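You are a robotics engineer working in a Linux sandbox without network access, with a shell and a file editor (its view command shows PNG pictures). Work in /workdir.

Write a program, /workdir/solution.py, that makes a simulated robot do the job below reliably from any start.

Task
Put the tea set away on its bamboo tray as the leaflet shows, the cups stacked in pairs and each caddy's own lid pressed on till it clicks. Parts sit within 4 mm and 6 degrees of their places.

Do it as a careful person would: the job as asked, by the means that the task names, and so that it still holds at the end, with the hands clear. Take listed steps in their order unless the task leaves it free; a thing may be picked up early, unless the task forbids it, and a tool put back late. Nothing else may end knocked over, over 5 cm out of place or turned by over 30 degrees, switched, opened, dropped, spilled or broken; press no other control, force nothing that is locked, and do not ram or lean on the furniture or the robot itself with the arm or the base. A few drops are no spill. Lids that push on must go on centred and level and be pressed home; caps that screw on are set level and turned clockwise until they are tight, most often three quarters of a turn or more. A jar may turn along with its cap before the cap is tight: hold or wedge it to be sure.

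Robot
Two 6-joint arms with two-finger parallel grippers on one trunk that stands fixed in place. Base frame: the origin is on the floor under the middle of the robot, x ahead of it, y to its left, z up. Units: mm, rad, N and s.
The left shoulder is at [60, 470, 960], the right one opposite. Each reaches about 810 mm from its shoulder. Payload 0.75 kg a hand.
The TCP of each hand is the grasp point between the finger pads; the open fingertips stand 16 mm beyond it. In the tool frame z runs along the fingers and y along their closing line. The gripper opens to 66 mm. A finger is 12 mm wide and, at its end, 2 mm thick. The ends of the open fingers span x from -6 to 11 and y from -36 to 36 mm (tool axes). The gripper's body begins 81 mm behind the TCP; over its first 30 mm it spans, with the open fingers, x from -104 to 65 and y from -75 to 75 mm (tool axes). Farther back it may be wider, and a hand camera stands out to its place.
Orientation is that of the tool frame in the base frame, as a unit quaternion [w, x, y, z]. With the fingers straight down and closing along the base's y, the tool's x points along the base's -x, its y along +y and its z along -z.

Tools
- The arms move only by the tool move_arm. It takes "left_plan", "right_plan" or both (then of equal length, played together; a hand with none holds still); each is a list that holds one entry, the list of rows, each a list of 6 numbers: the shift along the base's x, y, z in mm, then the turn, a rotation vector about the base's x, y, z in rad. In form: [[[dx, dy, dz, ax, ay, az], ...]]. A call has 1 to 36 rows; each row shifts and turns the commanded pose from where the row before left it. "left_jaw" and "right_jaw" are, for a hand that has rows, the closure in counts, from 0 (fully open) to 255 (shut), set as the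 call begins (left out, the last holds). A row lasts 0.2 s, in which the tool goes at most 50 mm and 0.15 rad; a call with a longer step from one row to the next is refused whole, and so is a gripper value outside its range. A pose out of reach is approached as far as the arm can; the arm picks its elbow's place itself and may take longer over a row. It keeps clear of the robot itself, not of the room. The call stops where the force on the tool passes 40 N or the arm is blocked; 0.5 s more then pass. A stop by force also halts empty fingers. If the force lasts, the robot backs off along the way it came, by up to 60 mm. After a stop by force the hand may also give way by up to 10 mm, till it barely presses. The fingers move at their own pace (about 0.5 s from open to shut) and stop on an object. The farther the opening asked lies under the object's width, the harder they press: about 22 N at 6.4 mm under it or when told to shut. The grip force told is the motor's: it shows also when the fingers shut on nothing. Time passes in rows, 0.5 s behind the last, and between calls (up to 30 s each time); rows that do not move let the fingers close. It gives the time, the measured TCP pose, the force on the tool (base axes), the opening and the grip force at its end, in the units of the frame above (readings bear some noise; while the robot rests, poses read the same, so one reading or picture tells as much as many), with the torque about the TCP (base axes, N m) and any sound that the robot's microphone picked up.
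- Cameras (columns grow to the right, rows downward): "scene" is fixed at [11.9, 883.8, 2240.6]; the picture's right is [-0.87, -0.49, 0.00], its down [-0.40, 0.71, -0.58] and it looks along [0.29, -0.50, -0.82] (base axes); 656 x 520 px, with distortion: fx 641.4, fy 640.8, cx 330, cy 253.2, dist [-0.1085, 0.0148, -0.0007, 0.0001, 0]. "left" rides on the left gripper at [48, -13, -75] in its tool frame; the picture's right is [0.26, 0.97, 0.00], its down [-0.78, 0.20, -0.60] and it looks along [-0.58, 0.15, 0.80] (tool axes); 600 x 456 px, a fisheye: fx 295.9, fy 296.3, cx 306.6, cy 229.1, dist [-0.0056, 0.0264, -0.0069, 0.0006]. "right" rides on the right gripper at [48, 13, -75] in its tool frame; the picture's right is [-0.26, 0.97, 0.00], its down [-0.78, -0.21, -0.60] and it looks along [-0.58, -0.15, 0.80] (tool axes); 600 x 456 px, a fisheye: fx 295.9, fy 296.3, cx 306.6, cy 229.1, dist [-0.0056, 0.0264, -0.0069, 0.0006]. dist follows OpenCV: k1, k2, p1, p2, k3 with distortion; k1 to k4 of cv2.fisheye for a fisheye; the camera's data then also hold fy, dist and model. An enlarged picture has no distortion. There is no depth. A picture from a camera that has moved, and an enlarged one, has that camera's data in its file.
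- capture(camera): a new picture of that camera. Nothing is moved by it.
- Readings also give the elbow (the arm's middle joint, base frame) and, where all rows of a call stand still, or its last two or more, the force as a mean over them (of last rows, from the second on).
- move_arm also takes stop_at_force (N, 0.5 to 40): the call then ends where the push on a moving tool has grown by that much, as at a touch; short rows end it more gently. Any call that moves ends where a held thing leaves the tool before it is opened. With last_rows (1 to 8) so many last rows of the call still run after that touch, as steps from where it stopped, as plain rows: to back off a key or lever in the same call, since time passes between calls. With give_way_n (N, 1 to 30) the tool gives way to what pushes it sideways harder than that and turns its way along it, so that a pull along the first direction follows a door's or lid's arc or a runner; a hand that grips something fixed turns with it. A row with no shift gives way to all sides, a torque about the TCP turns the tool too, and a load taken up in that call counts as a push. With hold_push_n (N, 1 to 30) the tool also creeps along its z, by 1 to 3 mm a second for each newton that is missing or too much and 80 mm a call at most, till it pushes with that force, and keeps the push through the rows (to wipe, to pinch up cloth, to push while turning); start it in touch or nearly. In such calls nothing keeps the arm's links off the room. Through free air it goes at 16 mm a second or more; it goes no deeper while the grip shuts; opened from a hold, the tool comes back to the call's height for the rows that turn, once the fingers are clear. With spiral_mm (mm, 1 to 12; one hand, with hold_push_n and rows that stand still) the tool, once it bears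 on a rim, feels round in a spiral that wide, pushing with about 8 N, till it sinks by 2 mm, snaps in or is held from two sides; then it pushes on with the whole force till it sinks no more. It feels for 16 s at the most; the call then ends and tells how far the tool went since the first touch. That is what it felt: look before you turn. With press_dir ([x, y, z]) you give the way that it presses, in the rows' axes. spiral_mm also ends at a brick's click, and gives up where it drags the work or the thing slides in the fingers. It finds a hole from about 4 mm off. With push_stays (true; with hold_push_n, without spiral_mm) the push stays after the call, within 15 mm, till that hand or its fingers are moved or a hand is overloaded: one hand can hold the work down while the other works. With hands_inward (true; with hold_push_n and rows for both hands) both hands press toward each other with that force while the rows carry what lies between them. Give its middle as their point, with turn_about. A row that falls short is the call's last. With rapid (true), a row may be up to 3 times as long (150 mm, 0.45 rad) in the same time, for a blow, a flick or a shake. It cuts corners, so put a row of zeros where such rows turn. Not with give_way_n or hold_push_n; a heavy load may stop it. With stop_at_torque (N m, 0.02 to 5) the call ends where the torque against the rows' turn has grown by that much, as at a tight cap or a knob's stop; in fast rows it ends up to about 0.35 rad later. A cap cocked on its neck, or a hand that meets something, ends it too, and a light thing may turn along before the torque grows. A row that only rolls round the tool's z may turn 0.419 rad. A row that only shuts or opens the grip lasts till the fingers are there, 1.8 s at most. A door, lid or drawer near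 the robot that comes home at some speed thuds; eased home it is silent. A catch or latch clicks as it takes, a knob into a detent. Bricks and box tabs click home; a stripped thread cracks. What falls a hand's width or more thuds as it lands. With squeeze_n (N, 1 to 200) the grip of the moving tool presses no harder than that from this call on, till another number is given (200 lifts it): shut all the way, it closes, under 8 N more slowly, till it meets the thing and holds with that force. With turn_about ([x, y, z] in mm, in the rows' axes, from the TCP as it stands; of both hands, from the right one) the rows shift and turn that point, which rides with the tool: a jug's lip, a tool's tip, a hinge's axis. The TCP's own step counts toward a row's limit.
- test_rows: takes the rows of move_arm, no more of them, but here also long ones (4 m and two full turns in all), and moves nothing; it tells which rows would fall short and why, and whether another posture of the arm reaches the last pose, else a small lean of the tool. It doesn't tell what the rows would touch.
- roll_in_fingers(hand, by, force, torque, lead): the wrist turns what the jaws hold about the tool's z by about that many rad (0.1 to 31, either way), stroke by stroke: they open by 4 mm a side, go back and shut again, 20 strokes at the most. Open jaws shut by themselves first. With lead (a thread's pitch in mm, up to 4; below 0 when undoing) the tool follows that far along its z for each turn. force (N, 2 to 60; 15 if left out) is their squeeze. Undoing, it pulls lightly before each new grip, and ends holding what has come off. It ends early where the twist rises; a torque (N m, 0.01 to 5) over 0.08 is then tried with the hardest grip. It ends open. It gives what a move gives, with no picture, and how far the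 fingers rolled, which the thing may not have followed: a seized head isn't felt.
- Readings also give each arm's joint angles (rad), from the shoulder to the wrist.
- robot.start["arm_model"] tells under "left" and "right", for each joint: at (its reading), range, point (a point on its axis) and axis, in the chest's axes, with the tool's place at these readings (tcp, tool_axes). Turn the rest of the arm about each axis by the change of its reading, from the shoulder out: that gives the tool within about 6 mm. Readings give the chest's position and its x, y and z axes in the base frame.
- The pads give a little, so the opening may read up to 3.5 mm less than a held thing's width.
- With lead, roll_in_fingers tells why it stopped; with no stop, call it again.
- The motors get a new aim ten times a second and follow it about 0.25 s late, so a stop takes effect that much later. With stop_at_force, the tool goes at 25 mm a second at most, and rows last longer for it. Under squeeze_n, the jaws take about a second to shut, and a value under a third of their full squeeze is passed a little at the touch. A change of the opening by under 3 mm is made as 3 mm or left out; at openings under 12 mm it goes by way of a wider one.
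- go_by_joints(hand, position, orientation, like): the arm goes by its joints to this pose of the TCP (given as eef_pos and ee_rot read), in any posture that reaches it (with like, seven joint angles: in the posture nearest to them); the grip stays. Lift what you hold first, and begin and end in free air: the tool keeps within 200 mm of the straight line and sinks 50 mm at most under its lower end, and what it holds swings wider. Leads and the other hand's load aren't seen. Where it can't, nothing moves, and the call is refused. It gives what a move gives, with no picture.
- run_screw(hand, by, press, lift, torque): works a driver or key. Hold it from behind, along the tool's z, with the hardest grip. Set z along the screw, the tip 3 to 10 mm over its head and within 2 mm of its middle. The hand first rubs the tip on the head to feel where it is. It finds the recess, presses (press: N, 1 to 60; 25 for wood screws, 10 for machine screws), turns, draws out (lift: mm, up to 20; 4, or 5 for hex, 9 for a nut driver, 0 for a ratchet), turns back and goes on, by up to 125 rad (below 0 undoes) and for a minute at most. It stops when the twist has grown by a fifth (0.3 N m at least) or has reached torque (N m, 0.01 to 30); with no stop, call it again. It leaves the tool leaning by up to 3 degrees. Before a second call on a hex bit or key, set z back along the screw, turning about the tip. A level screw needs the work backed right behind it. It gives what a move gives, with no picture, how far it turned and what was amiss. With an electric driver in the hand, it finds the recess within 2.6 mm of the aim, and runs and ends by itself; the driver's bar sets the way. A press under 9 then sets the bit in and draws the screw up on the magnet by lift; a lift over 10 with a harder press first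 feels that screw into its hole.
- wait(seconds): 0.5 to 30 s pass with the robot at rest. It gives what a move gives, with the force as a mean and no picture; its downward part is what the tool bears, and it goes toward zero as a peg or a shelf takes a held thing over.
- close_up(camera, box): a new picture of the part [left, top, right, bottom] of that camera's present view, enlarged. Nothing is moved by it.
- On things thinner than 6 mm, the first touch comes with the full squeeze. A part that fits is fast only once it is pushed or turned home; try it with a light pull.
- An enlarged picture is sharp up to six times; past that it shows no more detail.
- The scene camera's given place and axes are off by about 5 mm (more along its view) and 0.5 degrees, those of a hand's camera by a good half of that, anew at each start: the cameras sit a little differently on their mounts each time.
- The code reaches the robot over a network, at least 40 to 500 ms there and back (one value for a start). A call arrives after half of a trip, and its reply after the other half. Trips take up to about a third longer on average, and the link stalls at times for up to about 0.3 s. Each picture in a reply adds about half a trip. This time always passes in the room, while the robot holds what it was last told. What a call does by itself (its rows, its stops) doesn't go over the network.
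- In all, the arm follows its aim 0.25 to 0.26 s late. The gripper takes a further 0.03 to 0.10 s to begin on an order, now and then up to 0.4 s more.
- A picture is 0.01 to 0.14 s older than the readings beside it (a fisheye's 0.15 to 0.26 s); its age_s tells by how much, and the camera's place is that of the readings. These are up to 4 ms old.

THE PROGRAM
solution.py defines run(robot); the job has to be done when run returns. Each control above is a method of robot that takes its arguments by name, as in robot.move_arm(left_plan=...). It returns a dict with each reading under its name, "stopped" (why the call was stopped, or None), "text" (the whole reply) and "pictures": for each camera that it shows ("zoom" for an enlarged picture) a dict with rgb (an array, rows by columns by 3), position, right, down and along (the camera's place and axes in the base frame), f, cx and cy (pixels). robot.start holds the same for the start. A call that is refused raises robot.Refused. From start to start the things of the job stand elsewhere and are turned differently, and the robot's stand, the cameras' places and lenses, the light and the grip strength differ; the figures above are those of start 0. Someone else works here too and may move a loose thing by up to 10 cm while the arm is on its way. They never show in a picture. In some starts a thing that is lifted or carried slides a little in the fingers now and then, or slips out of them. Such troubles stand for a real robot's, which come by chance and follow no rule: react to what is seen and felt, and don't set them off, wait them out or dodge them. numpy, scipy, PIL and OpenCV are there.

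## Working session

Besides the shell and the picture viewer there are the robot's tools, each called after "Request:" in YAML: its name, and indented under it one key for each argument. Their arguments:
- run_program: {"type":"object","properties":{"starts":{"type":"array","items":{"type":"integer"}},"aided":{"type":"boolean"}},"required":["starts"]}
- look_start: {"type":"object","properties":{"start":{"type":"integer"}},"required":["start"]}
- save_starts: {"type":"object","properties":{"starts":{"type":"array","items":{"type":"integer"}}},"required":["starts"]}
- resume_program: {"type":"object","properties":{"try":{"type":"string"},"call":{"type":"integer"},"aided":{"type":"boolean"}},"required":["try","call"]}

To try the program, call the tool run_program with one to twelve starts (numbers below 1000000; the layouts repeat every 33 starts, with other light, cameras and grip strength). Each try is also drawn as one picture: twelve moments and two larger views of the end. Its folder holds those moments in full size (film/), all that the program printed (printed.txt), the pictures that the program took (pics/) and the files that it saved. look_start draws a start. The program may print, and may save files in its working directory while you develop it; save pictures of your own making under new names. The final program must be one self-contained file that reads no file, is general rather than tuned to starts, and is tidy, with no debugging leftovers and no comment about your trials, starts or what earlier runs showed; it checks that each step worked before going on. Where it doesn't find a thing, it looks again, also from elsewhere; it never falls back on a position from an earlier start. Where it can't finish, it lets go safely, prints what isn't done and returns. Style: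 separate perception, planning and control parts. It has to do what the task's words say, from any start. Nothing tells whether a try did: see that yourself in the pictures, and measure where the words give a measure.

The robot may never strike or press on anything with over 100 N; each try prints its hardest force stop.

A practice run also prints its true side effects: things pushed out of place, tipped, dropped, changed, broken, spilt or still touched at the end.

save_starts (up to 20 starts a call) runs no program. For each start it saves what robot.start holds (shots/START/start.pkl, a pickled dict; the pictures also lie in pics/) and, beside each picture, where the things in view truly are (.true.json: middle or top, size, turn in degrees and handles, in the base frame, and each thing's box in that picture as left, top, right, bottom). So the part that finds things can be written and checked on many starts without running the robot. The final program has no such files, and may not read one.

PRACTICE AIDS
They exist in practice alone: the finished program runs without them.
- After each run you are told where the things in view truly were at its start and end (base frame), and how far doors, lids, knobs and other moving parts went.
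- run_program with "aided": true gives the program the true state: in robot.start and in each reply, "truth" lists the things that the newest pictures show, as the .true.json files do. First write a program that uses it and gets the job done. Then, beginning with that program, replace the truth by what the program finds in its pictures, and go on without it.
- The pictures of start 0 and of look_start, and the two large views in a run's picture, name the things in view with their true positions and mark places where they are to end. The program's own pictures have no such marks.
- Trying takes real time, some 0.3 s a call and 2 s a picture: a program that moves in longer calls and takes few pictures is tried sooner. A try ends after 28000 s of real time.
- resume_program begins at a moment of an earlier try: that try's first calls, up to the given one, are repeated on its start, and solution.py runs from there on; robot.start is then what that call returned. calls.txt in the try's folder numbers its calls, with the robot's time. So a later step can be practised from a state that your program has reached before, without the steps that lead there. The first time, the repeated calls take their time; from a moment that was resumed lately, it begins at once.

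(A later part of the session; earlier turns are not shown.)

Request:
run_program:
  starts: [145,164,137,139,140,142]

```text
start 145: the program ran to its end; ended at 939 s after 524 calls; force stops 0; side effects: none; picture: runs/023_start145/film.png
truly, at the start (base frame, mm): bamboo tea tray middle [578.0, 63.0, 753.0], turned 96.0 degrees; small clay pot middle [711.0, 356.0, 765.0], turned 76.0 degrees; steel infuser middle [417.0, 69.0, 759.0], turned -63.0 degrees; clay pot lid middle [313.0, 144.0, 753.0], turned -132.0 degrees; small pitcher middle [438.0, 266.0, 771.0], turned 115.0 degrees; tasting cup middle [593.0, 265.0, 756.0], turned -97.0 degrees; tasting cup middle [396.0, -36.0, 756.0], turned 54.0 degrees; tasting cup middle [401.0, 354.0, 756.0], turned -65.0 degrees; tasting cup middle [295.0, -138.0, 756.0], turned -155.0 degrees; green caddy middle [636.0, -165.0, 771.0], turned -1.0 degrees; red caddy middle [464.0, -127.0, 771.0], turned 91.0 degrees; green caddy lid middle [384.0, -164.0, 748.0], turned 85.0 degrees; red caddy lid middle [546.0, -170.0, 748.0], turned -45.0 degrees
truly, at the end (base frame, mm): bamboo tea tray middle [549.0, 61.0, 753.0], turned 95.0 degrees; small clay pot middle [516.0, 3.0, 775.0], turned 95.0 degrees; steel infuser middle [517.0, 4.0, 789.0], turned -89.0 degrees; clay pot lid middle [517.0, 4.0, 816.0], turned -170.0 degrees; small pitcher middle [505.0, 123.0, 781.0], turned 96.0 degrees; tasting cup middle [596.0, 37.0, 790.0], turned -157.0 degrees; tasting cup middle [602.0, -24.0, 790.0], turned 84.0 degrees; tasting cup middle [596.0, 38.0, 766.0], turned -138.0 degrees; tasting cup middle [602.0, -24.0, 766.0], turned 151.0 degrees; green caddy middle [589.0, 99.0,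 781.0], turned 47.0 degrees; red caddy middle [583.0, 159.0, 781.0], turned 115.0 degrees; green caddy lid middle [589.0, 99.0, 808.0], turned 84.0 degrees; red caddy lid middle [583.0, 159.0, 808.0], turned 9.0 degrees; battery candle middle [438.0, 465.0, 775.0], turned -90.0 degrees; gourd finial middle [358.0, 575.0, 759.0], turned -90.0 degrees
The tea set is put away.
calls 524 pics 157 cpu 161 MB 273

start 164: the program ran to its end; ended at 2010 s after 963 calls; force stops 0; side effects: tea caddy red lid is still touched; picture: runs/023_start164/film.png
truly, at the start (base frame, mm): bamboo tea tray middle [562.0, 11.0, 753.0], turned 179.0 degrees; small clay pot middle [633.0, 360.0, 765.0], turned -176.0 degrees; steel infuser middle [417.0, 350.0, 759.0], turned 57.0 degrees; clay pot lid middle [356.0, 195.0, 753.0], turned 60.0 degrees; small pitcher middle [548.0, 172.0, 771.0], turned 129.0 degrees; tasting cup middle [385.0, 93.0, 756.0], turned -103.0 degrees; tasting cup middle [317.0, 123.0, 756.0], turned 92.0 degrees; tasting cup middle [466.0, -160.0, 756.0], turned 69.0 degrees; tasting cup middle [364.0, -166.0, 756.0], turned -148.0 degrees; green caddy middle [542.0, -185.0, 771.0], turned 3.0 degrees; red caddy middle [681.0, -125.0, 771.0], turned 13.0 degrees; green caddy lid middle [420.0, -279.0, 748.0], turned -137.0 degrees; red caddy lid middle [691.0, -213.0, 748.0], turned -44.0 degrees; battery candle middle [438.0, 465.0, 775.0], turned -90.0 degrees
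truly, at the end (base frame, mm): bamboo tea tray middle [562.0, 12.0, 753.0], turned 179.0 degrees; small clay pot middle [618.0, -29.0, 775.0], turned 179.0 degrees; steel infuser middle [617.0, -29.0, 789.0], turned -23.0 degrees; clay pot lid middle [616.0, -30.0, 816.0], turned 119.0 degrees; small pitcher middle [497.0, -24.0, 781.0], turned 179.0 degrees; tasting cup middle [591.0, 54.0, 766.0], turned -134.0 degrees; tasting cup middle [653.0, 53.0, 766.0], turned 65.0 degrees; tasting cup middle [591.0, 54.0, 790.0], turned 122.0 degrees; tasting cup middle [653.0, 53.0, 790.0], turned -115.0 degrees; green caddy middle [530.0, 58.0, 781.0], turned -15.0 degrees; red caddy middle [471.0, 57.0, 781.0], turned 4.0 degrees; green caddy lid middle [530.0, 58.0, 808.0], turned -168.0 degrees; red caddy lid middle [467.0, 59.0, 1011.0], turned -21.0 degrees; leaflet middle [831.0, 104.0, 873.0], turned -87.0 degrees
Taking stock again: the red lid does not go into its seat
Taking stock again: the red lid does not go into its seat
Taking stock again: the red lid does not go into its seat
Taking stock again: the red lid does not go into its seat
Giving up: there is no room to set the red lid down
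While withdrawing: there is no room to set the red lid down
While withdrawing: there is no room to set the red lid down
While withdrawing: there is no room to set the red lid down
Not done: red lid
calls 963 pics 257 cpu 287 MB 354

start 137: the program ran to its end; ended at 959 s after 492 calls; force stops 0; side effects: none; picture: runs/023_start137/film.png
truly, at the start (base frame, mm): bamboo tea tray middle [491.0, 43.0, 753.0], turned 179.0 degrees; small clay pot middle [529.0, 389.0, 765.0], turned -18.0 degrees; steel infuser middle [412.0, 395.0, 759.0], turned -177.0 degrees; clay pot lid middle [320.0, 262.0, 753.0], turned 146.0 degrees; small pitcher middle [536.0, 192.0, 771.0], turned -61.0 degrees; tasting cup middle [471.0, 286.0, 756.0], turned -128.0 degrees; tasting cup middle [318.0, 168.0, 756.0], turned -86.0 degrees; tasting cup middle [279.0, 35.0, 756.0], turned -180.0 degrees; tasting cup middle [286.0, -120.0, 756.0], turned -32.0 degrees; green caddy middle [444.0, -91.0, 771.0], turned 104.0 degrees; red caddy middle [599.0, -213.0, 771.0], turned 136.0 degrees; green caddy lid middle [346.0, -250.0, 748.0], turned -74.0 degrees; red caddy lid middle [494.0, -168.0, 748.0], turned -87.0 degrees; battery candle middle [388.0, 465.0, 775.0], turned -90.0 degrees; candle cup middle [373.0, 535.0, 757.0], turned -90.0 degrees
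truly, at the end (base frame, mm): bamboo tea tray middle [491.0, 43.0, 753.0], turned 179.0 degrees; small clay pot middle [546.0, 4.0, 775.0], turned 180.0 degrees; steel infuser middle [546.0, 3.0, 789.0], turned 92.0 degrees; clay pot lid middle [547.0, 3.0, 816.0], turned 91.0 degrees; small pitcher middle [425.0, 6.0, 781.0], turned 177.0 degrees; tasting cup middle [520.0, 86.0, 766.0], turned -145.0 degrees; tasting cup middle [581.0, 83.0, 790.0], turned -122.0 degrees; tasting cup middle [582.0, 84.0, 766.0], turned -119.0 degrees; tasting cup middle [520.0, 86.0, 790.0], turned -9.0 degrees; green caddy middle [457.0, 88.0, 781.0], turned 145.0 degrees; red caddy middle [399.0, 90.0, 781.0], turned 148.0 degrees; green caddy lid middle [457.0, 88.0, 808.0], turned -9.0 degrees; red caddy lid middle [399.0, 90.0, 808.0], turned -28.0 degrees; battery candle middle [388.0, 465.0, 775.0], turned -90.0 degrees; gourd finial middle [308.0, 575.0, 759.0], turned -90.0 degrees; candle cup middle [373.0, 535.0, 757.0], turned -90.0 degrees
Taking stock again: the inner cup is not where it was
The tea set is put away.
calls 492 pics 149 cpu 141 MB 323

start 139: the program ran to its end; ended at 772 s after 471 calls; force stops 0; side effects: none; picture: runs/023_start139/film.png
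truly, at the start (base frame, mm): bamboo tea tray middle [543.0, 45.0, 753.0], turned -90.0 degrees; small clay pot middle [598.0, 352.0, 765.0], turned -11.0 degrees; steel infuser middle [480.0, 359.0, 759.0], turned 71.0 degrees; clay pot lid middle [520.0, 261.0, 753.0], turned -122.0 degrees; small pitcher middle [381.0, 176.0, 771.0], turned 20.0 degrees; tasting cup middle [651.0, 246.0, 756.0], turned -92.0 degrees; tasting cup middle [325.0, 72.0, 756.0], turned -63.0 degrees; tasting cup middle [403.0, 72.0, 756.0], turned -34.0 degrees; tasting cup middle [397.0, -64.0, 756.0], turned 70.0 degrees; green caddy middle [671.0, 157.0, 771.0], turned -98.0 degrees; red caddy middle [691.0, -193.0, 771.0], turned -144.0 degrees; green caddy lid middle [519.0, -230.0, 748.0], turned -45.0 degrees; red caddy lid middle [499.0, -140.0, 748.0], turned 21.0 degrees; battery candle middle [438.0, 465.0, 775.0], turned -90.0 degrees; candle cup middle [423.0, 535.0, 757.0], turned -90.0 degrees
truly, at the end (base frame, mm): bamboo tea tray middle [543.0, 45.0, 753.0], turned -90.0 degrees; small clay pot middle [581.0, 102.0, 775.0], turned -90.0 degrees; steel infuser middle [580.0, 101.0, 789.0], turned 10.0 degrees; clay pot lid middle [580.0, 102.0, 816.0], turned -105.0 degrees; small pitcher middle [581.0, -21.0, 781.0], turned -91.0 degrees; tasting cup middle [501.0, 136.0, 790.0], turned -117.0 degrees; tasting cup middle [500.0, 136.0, 766.0], turned -51.0 degrees; tasting cup middle [500.0, 74.0, 766.0], turned -28.0 degrees; tasting cup middle [501.0, 74.0, 790.0], turned 88.0 degrees; green caddy middle [499.0, 12.0, 781.0], turned -149.0 degrees; red caddy middle [498.0, -49.0, 781.0], turned -106.0 degrees; green caddy lid middle [499.0, 12.0, 808.0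], turned -65.0 degrees; red caddy lid middle [498.0, -49.0, 808.0], turned 21.0 degrees; battery candle middle [438.0, 465.0, 775.0], turned -90.0 degrees; gourd finial middle [358.0, 575.0, 759.0], turned -90.0 degrees
The tea set is put away.
calls 471 pics 126 cpu 109 MB 267

start 140: the program ran to its end; ended at 1164 s after 542 calls; force stops 0; side effects: none; picture: runs/023_start140/film.png
truly, at the start (base frame, mm): bamboo tea tray middle [493.0, -5.0, 753.0], turned -90.0 degrees; small clay pot middle [602.0, 172.0, 765.0], turned 173.0 degrees; steel infuser middle [312.0, 227.0, 759.0], turned -8.0 degrees; clay pot lid middle [530.0, 339.0, 753.0], turned 174.0 degrees; small pitcher middle [356.0, 144.0, 771.0], turned 127.0 degrees; tasting cup middle [482.0, 186.0, 756.0], turned -10.0 degrees; tasting cup middle [353.0, -45.0, 756.0], turned 98.0 degrees; tasting cup middle [331.0, -126.0, 756.0], turned 49.0 degrees; tasting cup middle [320.0, -233.0, 756.0], turned 90.0 degrees; green caddy middle [615.0, 73.0, 771.0], turned -174.0 degrees; red caddy middle [628.0, -267.0, 771.0], turned -148.0 degrees; green caddy lid middle [616.0, -124.0, 748.0], turned -7.0 degrees; red caddy lid middle [416.0, -211.0, 748.0], turned 100.0 degrees; battery candle middle [388.0, 415.0, 775.0], turned -90.0 degrees
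truly, at the end (base frame, mm): bamboo tea tray middle [494.0, -4.0, 753.0], turned -90.0 degrees; small clay pot middle [532.0, 53.0, 775.0], turned -90.0 degrees; steel infuser middle [532.0, 52.0, 789.0], turned 47.0 degrees; clay pot lid middle [532.0, 52.0, 816.0], turned -178.0 degrees; small pitcher middle [531.0, -70.0, 781.0], turned -90.0 degrees; tasting cup middle [451.0, 86.0, 766.0], turned -16.0 degrees; tasting cup middle [450.0, 22.0, 766.0], turned 110.0 degrees; tasting cup middle [450.0, 86.0, 790.0], turned 74.0 degrees; tasting cup middle [449.0, 23.0, 790.0], turned 49.0 degrees; green caddy middle [450.0, -37.0, 781.0], turned 165.0 degrees; red caddy middle [451.0, -98.0, 781.0], turned -106.0 degrees; green caddy lid middle [450.0, -37.0, 808.0], turned 12.0 degrees; red caddy lid middle [451.0, -98.0, 808.0], turned 107.0 degrees; battery candle middle [388.0, 415.0, 775.0], turned -90.0 degrees; gourd finial middle [308.0, 525.0, 759.0], turned -90.0 degrees; candle cup middle [373.0, 485.0, 757.0], turned -90.0 degrees
Taking stock again: the pot is not in the fingers
The tea set is put away.
calls 542 pics 160 cpu 239 MB 327

start 142: the program ran to its end; ended at 944 s after 533 calls; force stops 0; side effects: none; picture: runs/023_start142/film.png
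truly, at the start (base frame, mm): bamboo tea tray middle [459.0, -96.0, 753.0], turned -88.0 degrees; small clay pot middle [541.0, 204.0, 765.0], turned 98.0 degrees; steel infuser middle [599.0, 93.0, 759.0], turned 88.0 degrees; clay pot lid middle [307.0, 52.0, 753.0], turned 144.0 degrees; small pitcher middle [305.0, 136.0, 771.0], turned 159.0 degrees; tasting cup middle [388.0, 145.0, 756.0], turned 177.0 degrees; tasting cup middle [318.0, -170.0, 756.0], turned -124.0 degrees; tasting cup middle [608.0, -177.0, 756.0], turned -173.0 degrees; tasting cup middle [314.0, -272.0, 756.0], turned 15.0 degrees; green caddy middle [580.0, -325.0, 771.0], turned 116.0 degrees; red caddy middle [492.0, -348.0, 771.0], turned 122.0 degrees; green caddy lid middle [678.0, -393.0, 748.0], turned -46.0 degrees; red caddy lid middle [409.0, -293.0, 748.0], turned 130.0 degrees; battery candle middle [388.0, 315.0, 775.0], turned -90.0 degrees; candle cup middle [373.0, 385.0, 757.0], turned -90.0 degrees; leaflet middle [784.0, -42.0, 873.0], turned -80.0 degrees
truly, at the end (base frame, mm): bamboo tea tray middle [460.0, -95.0, 753.0], turned -88.0 degrees; small clay pot middle [496.0, -38.0, 775.0], turned -90.0 degrees; steel infuser middle [496.0, -39.0, 789.0], turned 51.0 degrees; clay pot lid middle [497.0, -38.0, 816.0], turned 123.0 degrees; small pitcher middle [501.0, -160.0, 781.0], turned -88.0 degrees; tasting cup middle [413.0, -7.0, 790.0], turned 171.0 degrees; tasting cup middle [412.0, -7.0, 766.0], turned -121.0 degrees; tasting cup middle [416.0, -67.0, 790.0], turned -151.0 degrees; tasting cup middle [415.0, -68.0, 766.0], turned 31.0 degrees; green caddy middle [417.0, -130.0, 781.0], turned 162.0 degrees; red caddy middle [419.0, -190.0, 781.0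], turned 143.0 degrees; green caddy lid middle [417.0, -130.0, 808.0], turned -7.0 degrees; red caddy lid middle [419.0, -190.0, 808.0], turned 133.0 degrees; gourd finial middle [308.0, 425.0, 759.0], turned -90.0 degrees; battery candle middle [388.0, 315.0, 775.0], turned -90.0 degrees; candle cup middle [373.0, 385.0, 757.0], turned -90.0 degrees
Taking stock again: the outer top cup is not where it was
The tea set is put away.
calls 533 pics 163 cpu 166 MB 333
```

```bash
cd /workdir && grep -n "plan red lid" runs/023_start164/notes.txt | head; awk '/plan red lid/{f=1} f' runs/023_start164/notes.txt | head -90 | cut -c1-170
```

```text
323:322 #492 plan red lid right lean 30 cost 4.6 goal [469.  60. 800.]
401:400 #628 plan red lid left lean 10 cost 2.2 goal [469.  60. 800.]
479:478 #757 plan red lid left lean 10 cost 2.2 goal [470.  59. 800.]
557:556 #884 plan red lid left lean 10 cost 2.2 goal [469.  59. 800.]
322 #492 plan red lid right lean 30 cost 4.6 goal [469.  60. 800.]
323 #495 locate sup 0.71 n 146 [0.6 0.1 -0.5 | 0.0 0.0 0.0] 0
324 #500 locate sup 0.68 n 188 [-0.0 -0.0 0.7 | 0.0 0.0 0.0] 0
325 #502 grasp [-0.2 0.8 0.5 | -0.1 -0.1 0.0]
326 #503 closed 43.7 33.3
327 #505 in hand sup 0.84 n 188 [-0.3 0.5 0.5 | -0.3 0.2 -0.0]
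328 #507 in hand sup 0.79 n 188 [-0.2 -0.2 0.1 | -0.0 0.1 0.0]
329 #507 tray sup 0.59 n 918 [-0.2 -0.7 -0.1 | 0.1 0.1 -0.3]
330 #507 base sup 0.28 n 171 [-0.1  0.   0. ]
331 #507 aim 0.3 -0.2
332 #508 hover [-0.3 0.4 1.7 | 0.3 0.3 -0.1]
333 #509 in hand sup 0.78 n 188 [-0.1 -0.2 0.1 | -0.1 -0.0 0.0]
334 #509 tray sup 0.56 n 822 [-0.1 -0.0 0.3 | 0.1 0.2 0.0]
335 #509 base sup 0.29 n 154 [ 0.1 -0.1  0. ]
336 #509 aim 0.3 -0.2
337 #512 hover [0.1 -0.3 -1.4 | 0.1 -0.1 0.2]
338 #513 entered [0.3 1.4 -0.8 | 0.3 -0.2 -0.0]
339 #515 in hand sup 0.78 n 188 [0.0 0.0 0.0 | 0.1 -0.1 0.0]
340 #515 tray sup 0.55 n 847 [0.1 0.2 0.4 | 0.2 0.1 -0.1]
341 #515 base sup 0.30 n 159 [ 0.2 -0.   0. ]
342 #515 aim 0.3 -0.2
343 #519 hover [-0.0 0.2 -1.0 | -0.2 0.2 -0.0]
344 #520 entered [0.9 1.7 -0.9 | 0.6 -0.2 -0.0]
345 #522 in hand sup 0.80 n 188 [-0.0 -0.0 0.0 | 0.1 -0.1 -0.0]
346 #522 tray sup 0.54 n 815 [-0.0 0.2 0.2 | 0.2 0.2 -0.0]
347 #522 base sup 0.30 n 155 [ 0.2 -0.1  0. ]
348 #522 aim 0.3 -0.2
349 #524 hover [-0.1 -0.1 -0.4 | 0.4 -0.4 0.1]
350 #525 entered [0.2 1.3 -0.6 | 0.5 -0.5 0.1]
351 #527 in hand sup 0.81 n 188 [-0.0 0.0 0.0 | 0.0 0.0 0.0]
352 #527 tray sup 0.56 n 840 [0.2 -0.1 0.5 | 0.2 0.1 0.0]
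353 #527 base sup 0.30 n 157 [ 0.4  0.2 -0. ]
354 #527 aim 0.3 -0.2
355 #531 hover [-0.0 -0.1 -0.6 | 0.2 -0.0 -0.2]
356 #532 entered [0.4 0.7 -0.9 | 0.2 -0.2 0.1]
357 #534 in hand sup 0.78 n 188 [0.1 0.0 -0.0 | 0.1 -0.1 0.0]
358 #534 tray sup 0.55 n 808 [-0.1 -0.4 0.4 | 0.1 0.1 0.0]
359 #534 base sup 0.31 n 152 [0.1 0.1 0. ]
360 #534 aim 0.3 -0.2
361 #536 hover [-0.2 0.2 0.6 | 0.1 -0.1 0.1]
362 #537 entered [0.4 1.2 -0.5 | 0.4 -0.0 -0.1]
363 #539 in hand sup 0.79 n 188 [-0.0 -0.0 0.0 | -0.0 -0.0 -0.0]
364 #539 tray sup 0.53 n 798 [-0.1 0.2 0.1 | 0.1 0.1 -0.0]
365 #539 base sup 0.29 n 154 [ 0.1  0.  -0. ]
366 #539 aim 0.3 -0.2
367 #543 hover [0.2 0.6 0.5 | -0.6 0.4 -0.1]
368 #544 entered [2.8 2.6 -1.2 | 0.4 -0.6 0.2]
369 #546 in hand sup 0.79 n 189 [0.1 0.1 0.0 | 0.6 -0.6 -0.0]
370 #546 tray sup 0.53 n 849 [0.1 0.1 0.2 | 0.1 0.1 0.0]
371 #546 base sup 0.29 n 162 [ 0.5  0.2 -0. ]
372 #546 aim 0.2 -0.2
373 #547 hover [0.1 0.3 1.2 | 0.1 0.0 0.1]
374 #548 entered [1.1 1.9 -0.2 | 0.5 -0.3 0.0]
375 #550 in hand sup 0.80 n 189 [0.0 0.0 -0.0 | -0.0 -0.0 -0.0]
376 #550 tray sup 0.53 n 803 [0.1 -0.2 -0.1 | 0.1 0.1 0.0]
377 #550 base sup 0.30 n 155 [ 0.3  0.  -0. ]
378 #550 aim 0.2 -0.2
379 #554 hover [-0.6 -0.0 -0.3 | 0.2 0.2 -0.1]
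380 #555 entered [0.9 2.0 -0.4 | 0.5 -0.6 0.2]
381 #557 in hand sup 0.80 n 188 [-0.1 -0.0 0.0 | -0.1 0.2 0.0]
382 #557 tray sup 0.56 n 819 [-0.1 0.3 0.2 | 0.1 0.2 -0.0]
383 #557 base sup 0.29 n 154 [ 0.1 -0.2 -0. ]
384 #557 aim 0.2 -0.2
385 #566 hover [0.4 0.1 -0.8 | 0.3 -0.3 -0.0]
386 #567 entered [0.8 1.0 -0.5 | 0.4 -0.4 0.0]
387 #568 mishap the red lid does not go into its seat
388 #570 aside red lid [402.  46. 740.]
389 #572 spot 0
390 #574 lowered [-0.1 0.6 1.5 | 0.3 0.1 -0.1]
391 #615 align [(np.float64(0.69), 1115), (np.float64(0.65), 953), (np.float64(0.7), 651), (np.float64(0.65), 957), (np.float64(0.58), 1016)]
392 #615 review green lid True 0.6 [0.3 0.0 0.2 | 1.7 1.4 150.0] 1.6
393 #615 review red caddy True 0.4 [-0.5 2.6 -0.1 | -0.9 1.2 -179.8] 1.0
394 #615 review inner top cup True 0.7 [0.2 -0.3 0.3 | -0.8 -0.2 -126.0] 0.7
395 #615 review outer top cup True 0.7 [-0.1 0.2 0.1 | -0.5 -0.7 -150.0] 0.6
396 #615 review pot lid True 0.7 [0.6 0.5 -0.4 | 0.7 -0.4 -120.0] 0.6
397 #615 review pitcher True 0.7 [-1.5 -0.9 1.4 | -0.3 1.1 -0.8] 1.1
398 #628 stray [403.  46. 748.] [402.  46. 748.] [ 0.   -0.01  1.  ] 276.9 0.7
399 #628 stock 
400 #628 plan red lid left lean 10 cost 2.2 goal [469.  60. 800.]
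401 #631 locate sup 0.80 n 156 [0.2 0.7 -0.8 | 0.0 0.0 -0.0] 0
402 #633 locate sup 0.61 n 196 [0.2 -0.1 0.8 | 0.0 0.0 -0.0] 0
403 #635 grasp [-0.2 0.8 0.2 | -0.6 -0.2 -0.1]
404 #636 closed 43.9 32.6
405 #638 in hand sup 0.60 n 206 [-0.2 1.3 0.3 | -0.1 0.4 0.0]
406 #640 in hand sup 0.63 n 205 [-0.0 0.2 -0.2 | 0.5 0.3 -0.0]
407 #640 tray sup 0.62 n 645 [0.5 0.1 -0.4 | 0.0 -0.0 0.1]
408 #640 base sup 0.22 n 101 [ 0.2  0.1 -0. ]
409 #640 aim 0.4 -1.0
410 #641 hover [-0.3 -0.7 1.0 | 0.0 0.1 -0.2]
411 #642 in hand sup 0.61 n 205 [-0.0 0.0 0.0 | 0.1 0.1 -0.0]
```

View /workdir/runs/023_start164/film.png

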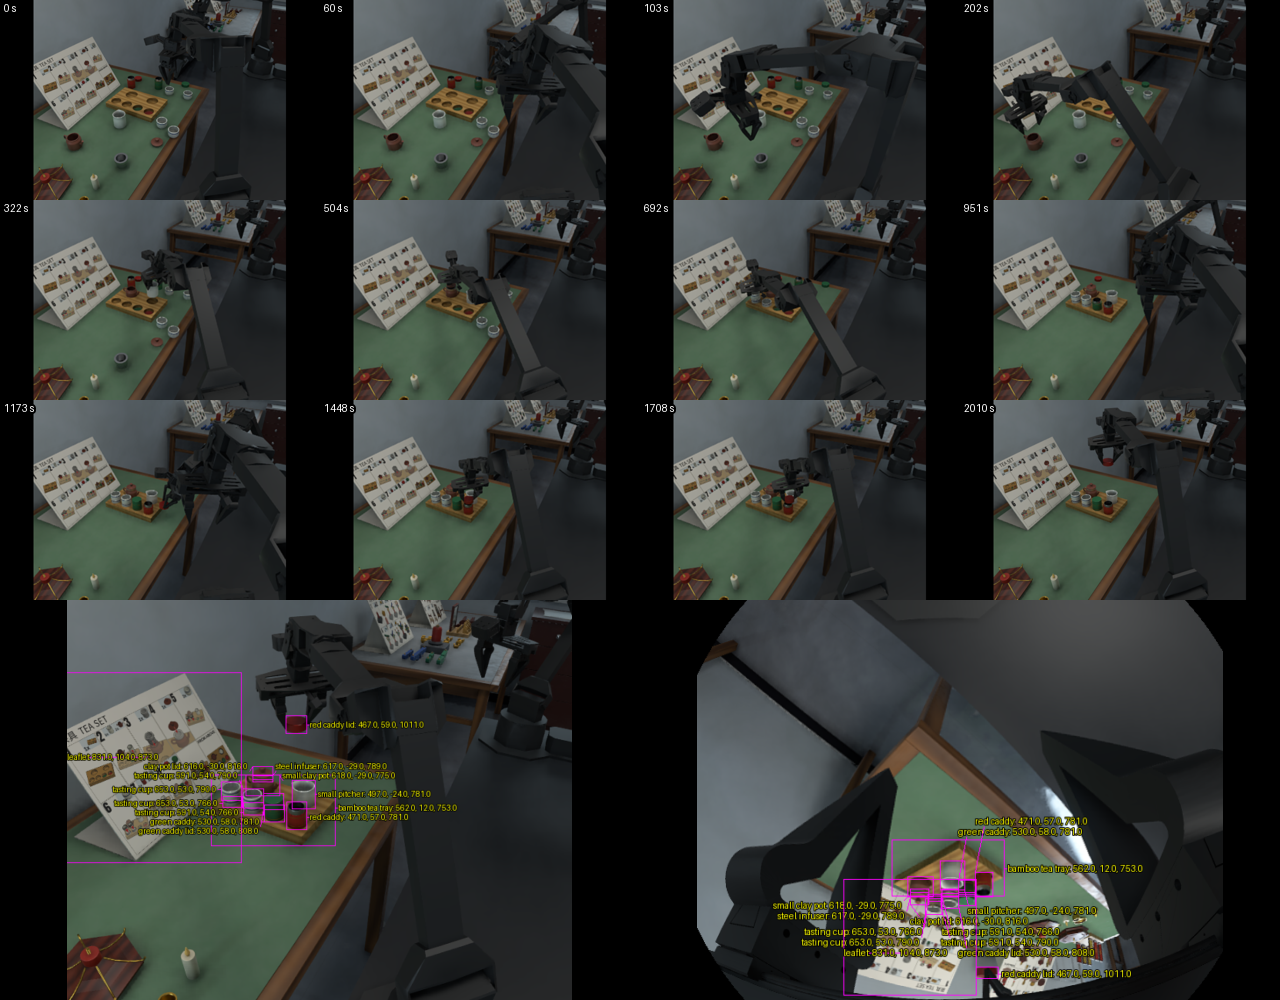

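```bash
cd /workdir && awk '/plan red caddy/{f=1} /plan green lid/{f=0} f' runs/023_start164/notes.txt | cut -c1-150; grep -n "review red caddy\|mishap\|aside\|spot" runs/023_start164/notes.txt; sed -n 1,200p dev/lib.py | grep -n "def \|class "
```

```text
266 #411 plan red caddy right lean 40 cost 4.4 goal [471.  62. 750.]
267 #413 locate sup 0.70 n 216 [-0.2 -0.3 -0.3 | 0.0 0.0 -0.0] 0
268 #416 locate sup 0.69 n 261 [-0.1 -0.1 0.4 | 0.0 0.0 -0.0] 0
269 #418 grasp [-0.0 -0.2 -0.1 | -0.0 -0.1 -0.1]
270 #419 closed 41.9 33.0
271 #421 in hand sup 0.77 n 314 [-0.9 0.3 0.2 | -0.1 0.6 0.0]
272 #423 in hand sup 0.71 n 314 [-0.3 -0.4 0.1 | -0.3 -0.0 0.0]
273 #423 tray sup 0.61 n 518 [-0.1 -0.2 0.1 | -0.1 -0.1 -0.0]
274 #423 aim 0.2 17.6
275 #430 hover [-0.9 -1.1 -2.5 | -0.8 0.2 -0.6]
276 #431 in hand sup 0.62 n 314 [-0.2 -0.1 0.0 | -0.0 0.1 -0.0]
277 #431 tray sup 0.63 n 393 [-0.1 -0.0 0.3 | -0.0 -0.1 0.1]
278 #431 aim 0.2 17.6
279 #434 hover [-0.3 0.2 -0.5 | -0.1 0.1 0.2]
280 #435 entered [-0.5 -0.6 -6.6 | -0.0 0.1 0.1]
281 #436 lowered [-1.2 1.2 0.6 | 0.3 0.1 0.3]
282 #438 in hand sup 0.63 n 264 [-0.2 -0.2 0.1 | -0.1 0.1 0.0]
283 #438 home [-0.2 0.7 1.4 | 0.2 -0.1 0.2] 0.2
284 #442 tray sup 0.65 n 913 [0.1 0.1 0.4 | -0.1 0.1 -0.2]
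285 #442 seated sup 0.67 n 180 [1.2 2.6 0.3 | 2.4 5.3 -179.6] 3.7
8:7 #69 spot 0
219:218 #350 spot 0
388:387 #568 mishap the red lid does not go into its seat
389:388 #570 aside red lid [402.  46. 740.]
390:389 #572 spot 0
394:393 #615 review red caddy True 0.4 [-0.5 2.6 -0.1 | -0.9 1.2 -179.8] 1.0
466:465 #702 mishap the red lid does not go into its seat
467:466 #704 aside red lid [468. 142. 740.]
468:467 #706 spot 0
472:471 #748 review red caddy True 0.7 [-0.6 1.2 0.1 | 2.1 1.3 -179.7] 1.6
544:543 #831 mishap the red lid does not go into its seat
545:544 #833 aside red lid [468. 142. 740.]
546:545 #835 spot 0
550:549 #877 review red caddy True 0.7 [-0.4 2.2 0.5 | 1.5 2.5 -179.7] 1.9
622:621 #955 mishap the red lid does not go into its seat
623:622 #957 aside red lid None
624:623 #959 aside red lid None
625:624 #961 aside red lid None
626:625 #963 aside red lid None
6:def truth(s):
12:def tbodies(T):
19:def overlay(pic,bodies,others=(),scale=2,crop=None,gamma=0.75,spacing=4.0,dots=True):
34:def told_mount(r,h,p=None):
37:def sheet(ims,n,path='/workdir/view/a.png'):
41:def loadpic(f):
43:def put(im,t,y=14): cv2.putText(im,t,(3,y),0,0.45,(0,0,0),3);cv2.putText(im,t,(3,y),0,0.45,(255,255,255),1); return im
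44:def tool_pose(r,h):
46:def TB(T):
52:def load_survey(f):
59:class Log:
60:    def __init__(s,d):
62:    def get(s,v):
68:    def __getitem__(s,i): return s.get(s.log[i][2])
69:    def tags(s,*t): return [i for i,e in enumerate(s.log) if e[0] in t]
70:    def show(s,idx,n=4,crop=320,**k):
76:def plot(x,ys,title='',lim=None,w=1400,h=200,lines=True):
```

```bash
cd /workdir && cat src/20_vision.py; sed -n 150,278p src/10_shapes.py
```

```text
# -------------------------------------------------------------- perception

def sample(image, pixels):
    """Bilinear samples at an array of pixel positions."""
    flat = pixels.reshape(-1, 2).astype(np.float32)
    padded = np.vstack([flat, np.zeros((1024 - len(flat) % 1024, 2), np.float32)]).reshape(-1, 1024, 2)
    values = cv2.remap(image, padded, None, cv2.INTER_LINEAR, borderMode=cv2.BORDER_REPLICATE)
    return values.reshape(-1, *image.shape[2:])[:len(flat)].reshape(*pixels.shape[:-1], *image.shape[2:])


def balance(rgb):
    """The gains that set a picture's brightness and colour cast so that the cloth has the colour CLOTH."""
    colours = cv2.GaussianBlur(np.float32(rgb), (0, 0), 1.5)[::4, ::4].reshape(-1, 3)
    red, green, blue = colours.T
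    cloth = (green > 45) & (green > 1.1 * red) & (green > 1.08 * blue) & (green < 1.6 * red)
    return np.float32(CLOTH / np.median(colours[cloth], axis=0) if cloth.sum() > 300 else 1)


class Picture:
    """A picture of a hand's fisheye camera, with the arm's joints and the grip's opening when it was taken."""

    def __init__(self, data, model, q, opening):
        self.rgb, self.gains = data["rgb"], balance(data["rgb"])
        self.size = np.array(self.rgb.shape[1::-1])
        self.focal = np.array([data["f"], data["fy"]])
        self.centre = np.array([data["cx"], data["cy"]])
        self.distortion = [*data["dist"][::-1], 1]
        self.model, self.q, self.opening = model, q, opening
        self.place()

    def place(self, pose=None):
        """Puts the camera at a pose, or else where the arm's model has it."""
        self.pose = self.model.camera(self.q) if pose is None else pose
        self.eye = self.pose[:3, 3]
        self.tool = self.pose @ inverse(self.model.mount)
        self.fingers = finger_bodies(self.tool, self.opening)

    @functools.lru_cache(maxsize=8)
    def blurred(self, sigma):
        return cv2.GaussianBlur(self.rgb * self.gains, (0, 0), sigma)

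    def _radius(self, angle):
        return angle * np.polyval(self.distortion, angle ** 2)

    def project(self, points):
        local = (points - self.eye) @ self.pose[:3, :3]
        off_axis = np.maximum(np.hypot(local[..., 0], local[..., 1]), 1e-9)
        scale = self._radius(np.minimum(np.arctan2(off_axis, local[..., 2]), 1.6)) / off_axis
        return local[..., :2] * scale[..., None] * self.focal + self.centre

    def rays(self, pixels):
        plane = (pixels - self.centre) / self.focal
        angles = np.linspace(0, 1.4, 700)
        angle = np.interp(np.linalg.norm(plane, axis=-1), self._radius(angles), angles)[..., None]
        return np.concatenate([unit(plane) * np.sin(angle), np.cos(angle)], -1) @ self.pose[:3, :3].T

    def shows(self, pixels):
        u, v = pixels[..., 0], pixels[..., 1]
        return ((u > 4) & (u < self.size[0] - 5) & (v > 4) & (v < 0.88 * self.size[1])
                & (np.hypot(u - self.centre[0], v - self.centre[1]) < 1.04 * self.focal[0]))

    def gradient(self, points):
        """How the pixels of points change with their position: points by 2 by 3."""
        return np.stack([(self.project(points + d) - self.project(points - d)) / 0.1 for d in np.eye(3) * 0.05], -1)

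    def pixels_per_mm(self, point):
        return self.focal[0] / np.linalg.norm(point - self.eye)

    def look_at(self, points, behind=(), sigma=0.7):
        """The colours at points, and whether they are in view past the fingers and the bodies given."""
        coarse = np.mgrid[:self.size[1]:4, :self.size[0]:4][::-1].transpose(1, 2, 0)
        owner = trace([*self.fingers, *behind], self.eye, self.rays(coarse).reshape(-1, 3))[1]
        covered = cv2.dilate(np.float32(owner >= 0).reshape(coarse.shape[:2]), np.ones((3, 3)))
        pixels = self.project(points)
        return sample(self.blurred(sigma), pixels), self.shows(pixels) & (sample(covered, pixels / 4) < 0.3)


def trace(bodies, eye, rays):
    """Depth, body index, face and colour that the rays meet; the cloth has the index -1."""
    depth, owner, face = np.full(len(rays), np.inf), np.full(len(rays), -1), np.zeros(len(rays), int)
    colour = np.tile(np.array(CLOTH, float), (len(rays), 1))
    for index, body in enumerate(bodies):
        half = body.shape.height / 2
        middle = apply(body.pose, UP * half) - eye
        near = np.flatnonzero(middle @ middle - (rays @ middle) ** 2 < (body.shape.reach + 1) ** 2 + half ** 2)
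        for number, (solid, pose) in enumerate(body.shape.solids if len(near) else ()):
            pose = body.pose @ pose
            d, f, c = solid.trace(apply(inverse(pose), eye), rays[near] @ pose[:3, :3])
            closer = d < depth[near]
            hit = near[closer]
            depth[hit], owner[hit], face[hit], colour[hit] = d[closer], index, f[closer] + 100 * number, c[closer]
    return depth, owner, face, colour


@dataclass
class Edges:
    """Points on edges that should show, with the edges' directions and the colour step across each."""
    points: np.ndarray
    tangents: np.ndarray
    contrast: np.ndarray

    def __len__(self):
        return len(self.points)

    def __getitem__(self, which):
        return Edges(self.points[which], self.tangents[which], self.contrast[which])

    def moved(self, motion):
        return Edges(apply(motion, self.points), self.tangents @ motion[:3, :3].T, self.contrast)

    def in_picture(self, picture):
        """Their pixels and normals."""
        pixels = picture.project(self.points)
        along = unit(picture.project(self.points + 0.05 * self.tangents) - pixels)
        return pixels, along[:, ::-1] * [1, -1]

    def response(self, steps):
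        """Colour steps (points by any by 3) measured against the expected ones, in grey levels."""
        signed = np.einsum("n...c,nc->n...", steps, unit(np.nan_to_num(self.contrast)))
        shiny = np.isnan(self.contrast[:, 0])
        signed[shiny] = np.linalg.norm(steps[shiny], axis=-1) - 5
        return signed

    def strength(self):
        """The response at which an edge counts as clearly there."""
        return np.clip(0.25 * np.nan_to_num(np.linalg.norm(self.contrast, axis=1), nan=90), 9, 25)


def joined(many):
    return Edges(*(np.vstack([getattr(edges, name) for edges in many]) for name in ("points", "tangents", "contrast")))


def body_edges(picture, body, others, spacing):
    step = max(0.8, spacing / picture.pixels_per_mm(body.position))
    found = []
    for solid, pose in body.shape.solids:
        points, tangents = solid.curves(apply(inverse(body.pose @ pose), picture.eye), step)
        found.append(Edges(points, tangents, np.zeros_like(points)).moved(body.pose @ pose))
    edges = joined(found)
    edges = edges[picture.shows(picture.project(edges.points))]
    if not len(edges):
        return edges
    pixels, normals = edges.in_picture(picture)
    offsets = np.array([-2.5, -0.15, 0.15, 2.5])[:, None, None]
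    rays = picture.rays(pixels + offsets * normals).reshape(-1, 3)
    traced = trace([body, *picture.fingers, *others], picture.eye, rays)
    depth, owner, face, colour = (t.reshape(4, len(edges), *t.shape[1:]) for t in traced)
    distance = np.linalg.norm(edges.points - picture.eye, axis=1)
    on_body = ((owner[1:3] == 0) & (np.abs(depth[1:3] - distance) < 4)).any(0)
    edges.contrast = colour[2] - colour[1]
    sideways = abs(body.pose[2, 2]) < 0.8     # the faces' colours hold only where the light falls along the axis
    outline = (owner[1] != owner[2]) | (np.abs(np.diff(np.minimum(depth[1:3], 1e4), axis=0)[0]) > 4)
    faint = ((owner[1] == owner[2]) & (face[1] == face[2])) | (np.linalg.norm(edges.contrast, axis=1) < 20)
    faint &= ~(sideways & outline)
    on_finger = (owner == 1) | (owner == 2)
    edges.contrast[on_finger[1:3].any(0) | body.shape.glossy & (owner[1:3] == 0).all(0) | sideways] = np.nan
    edges = edges[on_body & ~faint & ~(on_finger & (depth < distance)).any(0)]
    if body.shape.lip:
        own = edges.moved(inverse(body.pose))
        points = body.shape.drawn_out(own.points)
        tangents = unit(body.shape.drawn_out(own.points + 0.05 * own.tangents) - points)
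        edges = Edges(points, tangents, own.contrast).moved(body.pose)
    return edges


def visible_edges(picture, bodies, others, spacing=4.0):
    return joined([body_edges(picture, body, [b for b in [*bodies, *others] if b is not body], spacing)
                   for body in bodies])


def edge_scores(picture, edges, pixels, normals, sigma):
    """Per edge point and trial, how well an edge shows there: -1 to 1. Pixels are points by trials by 2."""
    image, across = picture.blurred(sigma), 1.2 * max(sigma, 1.0) * normals[:, None]
    response = edges.response(sample(image, pixels + across) - sample(image, pixels - across))
    return np.tanh(response / (edges.strength()[:, None] * max(1.0, sigma ** 0.5))) * picture.shows(pixels)


def pose_gradient(picture, points, origin):
    """How the pixels of points change with a step of the pose that carries them: points by 2 by 6."""
    shift = picture.gradient(points)
    return np.concatenate([shift, np.cross((points - origin)[:, None], shift)], -1)


def search(picture, edges, origin, covariance, trials=1200):
    """A few different pose steps about origin that lay the edges well on the picture's, from coarse to fine."""
    random = np.random.default_rng(1)
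    edges = edges[random.permutation(len(edges))[:160]]
    pixels, normals = edges.in_picture(picture)
    root = np.linalg.cholesky(covariance + 1e-12 * np.eye(6))
    motion = pose_gradient(picture, edges.points, origin) @ root
    gains, modes = np.linalg.eigh(np.einsum("nia,nib->ab", motion, motion) / len(motion))
    gains = np.sqrt(np.maximum(gains, 1e-12))
    best, width = np.zeros((1, 6)), np.ones(6)
    for sigma in (5.0, 3.0, 1.8, 1.0):
        if sigma > 1.0 and sigma > 0.4 * gains.max():
            continue
        steps = best[random.integers(len(best), size=trials)] + (random.normal(size=(trials, 6)) * width) @ modes.T
        steps[:len(best)] = best
        moved = pixels[:, None] + (motion @ steps.T).transpose(0, 2, 1)
        score = edge_scores(picture, edges, moved, normals, sigma).mean(0) - 0.004 * (steps ** 2).sum(1)
        best = []
        for _ in range(12):
            best.append(steps[score.argmax()])
            score[np.linalg.norm((steps - best[-1]) @ modes * gains, axis=1) < 0.9 * sigma] -= 2
        best, width = np.array(best), np.minimum(0.7 * sigma / gains, 0.6)
    return best[:4] @ root.T


def nearest_edges(picture, edges, pixels, normals, window):
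    """For each point the offset along its normal to the likeliest edge, and how clear that is (0 to 1)."""
    offsets = np.arange(-window - 1.5, window + 1.51, 0.5)
    colours = sample(picture.blurred(0.7), pixels[:, None] + offsets[:, None] * normals[:, None])
    response, offsets = edges.response(colours[:, 4:] - colours[:, :-4]), offsets[2:-2]
    left, middle, right = response[:, :-2], response[:, 1:-1], response[:, 2:]
    clear = np.where((middle >= left) & (middle > right), np.maximum(middle, 0) / edges.strength()[:, None], 0)
    pick = (np.sqrt(clear) * np.exp(-0.7 * (offsets[1:-1] / window) ** 2)).argmax(1)
    row = np.arange(len(pick))
    left, middle, right, clear = left[row, pick], middle[row, pick], right[row, pick], clear[row, pick]
    fine = 0.25 * (left - right) / np.minimum(left - 2 * middle + right, -1e-6)
    return offsets[1:-1][pick] + np.clip(fine, -0.25, 0.25), np.clip(2 * clear - 0.7, 0, 1)


@dataclass
class Fit:
    pose: np.ndarray
    covariance: np.ndarray
    support: float = 0.0    # the share of the expected edge points that were found
    count: int = 0          # how many were expected


EDGE_NOISE = 1.2


def refine(picture, outline, pose, prior, belief, windows):
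    """Draws an outline, given in its own frame, onto the nearest edges within ever narrower windows."""
    for window in windows:
        edges = outline.moved(pose)
        pixels, normals = edges.in_picture(picture)
        miss, clear = nearest_edges(picture, edges, pixels, normals, window)
        rows = np.einsum("ni,nij->nj", normals, pose_gradient(picture, edges.points, pose[:3, 3]))
        step, pull = np.zeros(6), belief @ difference(prior, pose)
        for scale in np.array([0.6, 0.4, 0.3, 0.3]) * window:
            trust = clear / (1 + ((miss - rows @ step) / scale) ** 2) ** 2 / EDGE_NOISE ** 2
            information = belief + (rows.T * trust) @ rows
            step = np.linalg.solve(information, pull + rows.T @ (trust * miss))
        pose = nudged(pose, step)
    return Fit(pose, np.linalg.inv(information), np.mean((np.abs(miss - rows @ step) < 1.1) * clear), len(edges))


def fit_pose(picture, bodies, others, covariance, wide=True):
    """Fits the pose of the first body to the picture's edges; the rest of the bodies move along with it."""
    prior, belief = bodies[0].pose, np.linalg.inv(covariance + spread(0.01, 0.001))

    def worth(fit):
        step = difference(fit.pose, prior)
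        return fit.support - 0.003 * step @ belief @ step

    fit = Fit(prior, covariance)
    for windows in ((4, 3, 2), (3, 2, 2)) if wide else ((4, 3), (2, 2)):
        moved = [body.at(fit.pose @ inverse(prior) @ body.pose) for body in bodies]
        edges, starts = visible_edges(picture, moved, others), [fit.pose]
        if len(edges) < 12:
            return Fit(prior, covariance)
        if wide and not fit.count:
            starts += [nudged(prior, step) for step in search(picture, edges, prior[:3, 3], covariance)]
        outline = edges.moved(inverse(fit.pose))
        fit = max((refine(picture, outline, start, prior, belief, windows) for start in starts), key=worth)
    return fit
def turned_shape(rows, extra=(), **more):
    solid = Turned(rows)
    return Shape([(solid, np.eye(4)), *extra], *solid.profile.max(0), **more)


CLAY, CLAY_TOP, CLAY_INSIDE = (68, 49, 38), (116, 80, 68), (34, 15, 10)
CHINA, CHINA_TOP, CHINA_INSIDE = (104, 112, 102), (188, 193, 182), (105, 107, 99)
BAMBOO, BAMBOO_SIDE, BAMBOO_FLOOR = (179, 142, 83), (72, 55, 26), (140, 105, 58)
LACQUER = {"green": ((26, 55, 32), (45, 96, 63)), "red": ((80, 29, 19), (150, 47, 41))}
LIP_WIDTH = 0.31

POT = turned_shape(
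    [(0, 0, CLAY_TOP), (27, 0, CLAY), (29.1, 2.5, CLAY), (29.1, 35, CLAY), (27.1, 41, CLAY), (24.4, 45, CLAY),
     (24.4, 50, CLAY_TOP), (21.2, 50, CLAY_INSIDE), (21.2, 4, CLAY_INSIDE), (0, 4, None)],
    tube([(-26, 41.3), (-42.3, 41.3), (-46.8, 38.7), (-48.7, 32.5), (-46.8, 26.3), (-42.3, 23.7), (-28, 23.7)], 2.9, CLAY, CLAY)
    + tube([(28, 27), (41.8, 36), (46.6, 46)], 3.9, CLAY, CLAY_TOP),
    rim=(50, 21.2, 24.4), grip=(23, 58, 66), reach=53, directed=True,
    posts=[(0, 29, 42), (0, 25, 50), (-34, 5, 45), (-41, 5, 45), (-48, 5, 43), (33, 6, 38), (40, 5, 46), (46, 5, 52)])
PITCHER = turned_shape(
    [(0, 0, CHINA_TOP), (24.5, 0, CHINA), (27, 3, CHINA), (27, 48, CHINA), (26, 55, CHINA), (26.7, 62, CHINA_TOP),
     (24.6, 62, CHINA_INSIDE), (24, 4, CHINA_INSIDE), (0, 4, None)], rim=(62, 24.6, 26.7), grip=(36, 54, 66), posts=[(0, 27, 62), (24, 9, 62)], reach=33, lip=5, directed=True)
INFUSER = turned_shape(
    [(0, 0, SHINY), (17, 0, SHINY), (20.2, 4, SHINY), (20.2, 31.3, SHINY), (24, 31.3, SHINY), (24, 39, SHINY),
     (17.4, 39, SHINY), (17.4, 2.5, SHINY), (0, 2.5, None)], rim=(39, 17.4, 24), grip=(31.5, 48, 62))
POT_LID = turned_shape(
    [(0, 0, CLAY_TOP), (16.2, 0, CLAY), (16.2, 7, CLAY_TOP), (24, 7, CLAY), (24, 9.5, CLAY_TOP), (5, 13, CLAY),
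     (5, 16, CLAY), (8, 17, CLAY), (8, 25, CLAY), (7, 26, CLAY), (0, 26, None)], rim=(9, 24), grip=(14.5, 16, 34), posts=[(0, 24, 11), (0, 8, 26)])
CUP = turned_shape(
    [(0, 0, CHINA_TOP), (17.5, 0, CHINA_INSIDE), (18.8, 2, CHINA_INSIDE), (18.8, 8, CHINA_TOP), (23, 9, CHINA),
     (23, 24.8, (35, 50, 70)), (23, 27.8, CHINA), (23, 32, CHINA_TOP), (20, 32, CHINA_INSIDE),
     (20, 10, CHINA_INSIDE), (0, 4, None)], rim=(32, 20, 23), grip=(19, 46, 60))
CADDY = {name: turned_shape(
    [(0, 0, top), (21, 0, side), (22, 1, side), (22, 49.7, top), (18.5, 49.7, SHINY), (18.5, 61.8, SHINY),
     (17.4, 61.8, SHINY), (17.4, 2, SHINY), (0, 2, None)], rim=(62, 18), grip=(34, 44, 58), glossy=True) for name, (side, top) in LACQUER.items()}
CADDY_LID = {name: turned_shape(
    [(0, 13, top), (19.5, 13, side), (19.5, 0, top), (22.1, 0, side), (22.1, 14.7, np.mean([side, top], 0)),
     (21.1, 16.2, top), (0, 16.2, None)], rim=(15, 22), grip=(4, 44.6, 58)) for name, (side, top) in LACQUER.items()}

STRANGER = Shape([], 45, 70)    # stands for something unknown

TRAY_TOP, RECESS_FLOOR = 26.0, 10.0
RECESSES = {"pot": (-55.1, 38.1, 30.3), "pitcher": (65.1, 38, 28.3), "outer cup": (-90.9, -44.1, 24.3),
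            "inner cup": (-27.9, -44.1, 24.3), "green caddy": (33.1, -44.1, 23.3), "red caddy": (93.3, -44.1, 23.3)}
FELT = {"green caddy": (40, 100, 66), "red caddy": (130, 40, 42)}


@dataclass
class Seat:
    """Where the leaflet puts a part: in its recess, or on another part."""
    shape: Shape
    base: str = None            # the part that it stands on
    rise: float = RECESS_FLOOR  # the height of its underside over that of the base or the tray
    depth: float = TRAY_TOP - RECESS_FLOOR  # how far it sinks in
    yaw: float = 0.0
    pressed: bool = False


STEPS = [{"pot": Seat(POT), "pitcher": Seat(PITCHER, yaw=np.pi)},
         {"infuser": Seat(INFUSER, "pot", 19.5, 30.5)},
         {"pot lid": Seat(POT_LID, "infuser", 33.5, 6)},
         {f"{place} cup": Seat(CUP, depth=8) for place in ("outer", "inner")},
         {f"{place} top cup": Seat(CUP, f"{place} cup", 24, 8) for place in ("outer", "inner")},
         {f"{name} caddy": Seat(CADDY[name]) for name in LACQUER},
         {f"{name} lid": Seat(CADDY_LID[name], f"{name} caddy", 50, 12, pressed=True) for name in LACQUER}]
SEATS = {name: seat for step in STEPS for name, seat in step.items()}
PARTS = {name: seat.shape for name, seat in SEATS.items()}


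def recess(name):
    x, y, r = RECESSES[name]
    return x, y, Turned([(0, RECESS_FLOOR, FELT.get(name, BAMBOO_FLOOR)), (r, RECESS_FLOOR, BAMBOO_SIDE),
                         (r, TRAY_TOP - 1, BAMBOO), (r + 1, TRAY_TOP, None)])


TRAY_HALF = np.array([127.15, 82.05])
TRAY = Shape([(Board(box_corners(*np.outer(TRAY_HALF, (-1, 1)), (0, TRAY_TOP)), BAMBOO, BAMBOO_SIDE,
                     [recess(name) for name in RECESSES]), np.eye(4))], 152, TRAY_TOP, posts=[], directed=True)

# Cross-sections of a finger: z in the tool frame, its span in x, and its span in y beyond half the opening.
FINGER_SECTIONS = [(16, -2.5, 8.5, 0, 1.5), (0, -8, 12.5, 1.3, 7.5), (-16, -13, 17, 3, 15),
                   (-36, -20, 23, 4.5, 24), (-44, -23, 29, 5, 26), (-58, -26, 30, 6, 27), (-77, -18, 22, 8, 27)]
PINCH = np.array([3.0, 0.0, 10.0])      # the point between the fingertips, in the tool frame, that a part's axis meets
FINGERTIP = np.array([8.0, 0.0, 16.0])  # the corner of the shut fingers that touches first
DARK = (35, 35, 35)
FINGER = {side: Shape([(Block([(x, side * y, z) for z, x0, x1, y0, y1 in FINGER_SECTIONS
                               for x in (x0, x1) for y in (y0, y1)], DARK, DARK), np.eye(4))], 100, 0)
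          for side in (1, -1)}


@dataclass(eq=False)
class Body:
    shape: Shape
    pose: np.ndarray
    name: str = ""

    @property
    def position(self):
        return self.pose[:3, 3]

    def at(self, pose):
        return Body(self.shape, pose, self.name)


def top_of(body):
    """The height of the body's highest point, however it is tilted."""
    rising = body.pose[2, 2]
    return body.position[2] + max(rising, 0) * body.shape.height + np.sqrt(max(1 - rising ** 2, 0)) * body.shape.radius


def middle_of(body):
    return apply(body.pose, UP * body.shape.height / 2)


def stands(body):
    """Whether the body stands upright on the table."""
    return tilt_of(body.pose) < 10 * DEG and body.position[2] < TABLE_Z + 8


def resting(shape, spot, axes):
    """The pose with these axes, or an array of them, in which the shape rests on a spot with its middle over it."""
    rising, half = np.abs(axes[..., 2:, 2]), shape.height / 2
    middle = spot + UP * (rising * half + np.sqrt(np.maximum(1 - rising ** 2, 0)) * shape.radius)
    return make_pose(middle - half * axes[..., 2], axes)


def finger_bodies(tool, opening):
    return [Body(FINGER[side], tool @ make_pose((0, side * opening / 2, 0)), "finger") for side in (1, -1)]
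```

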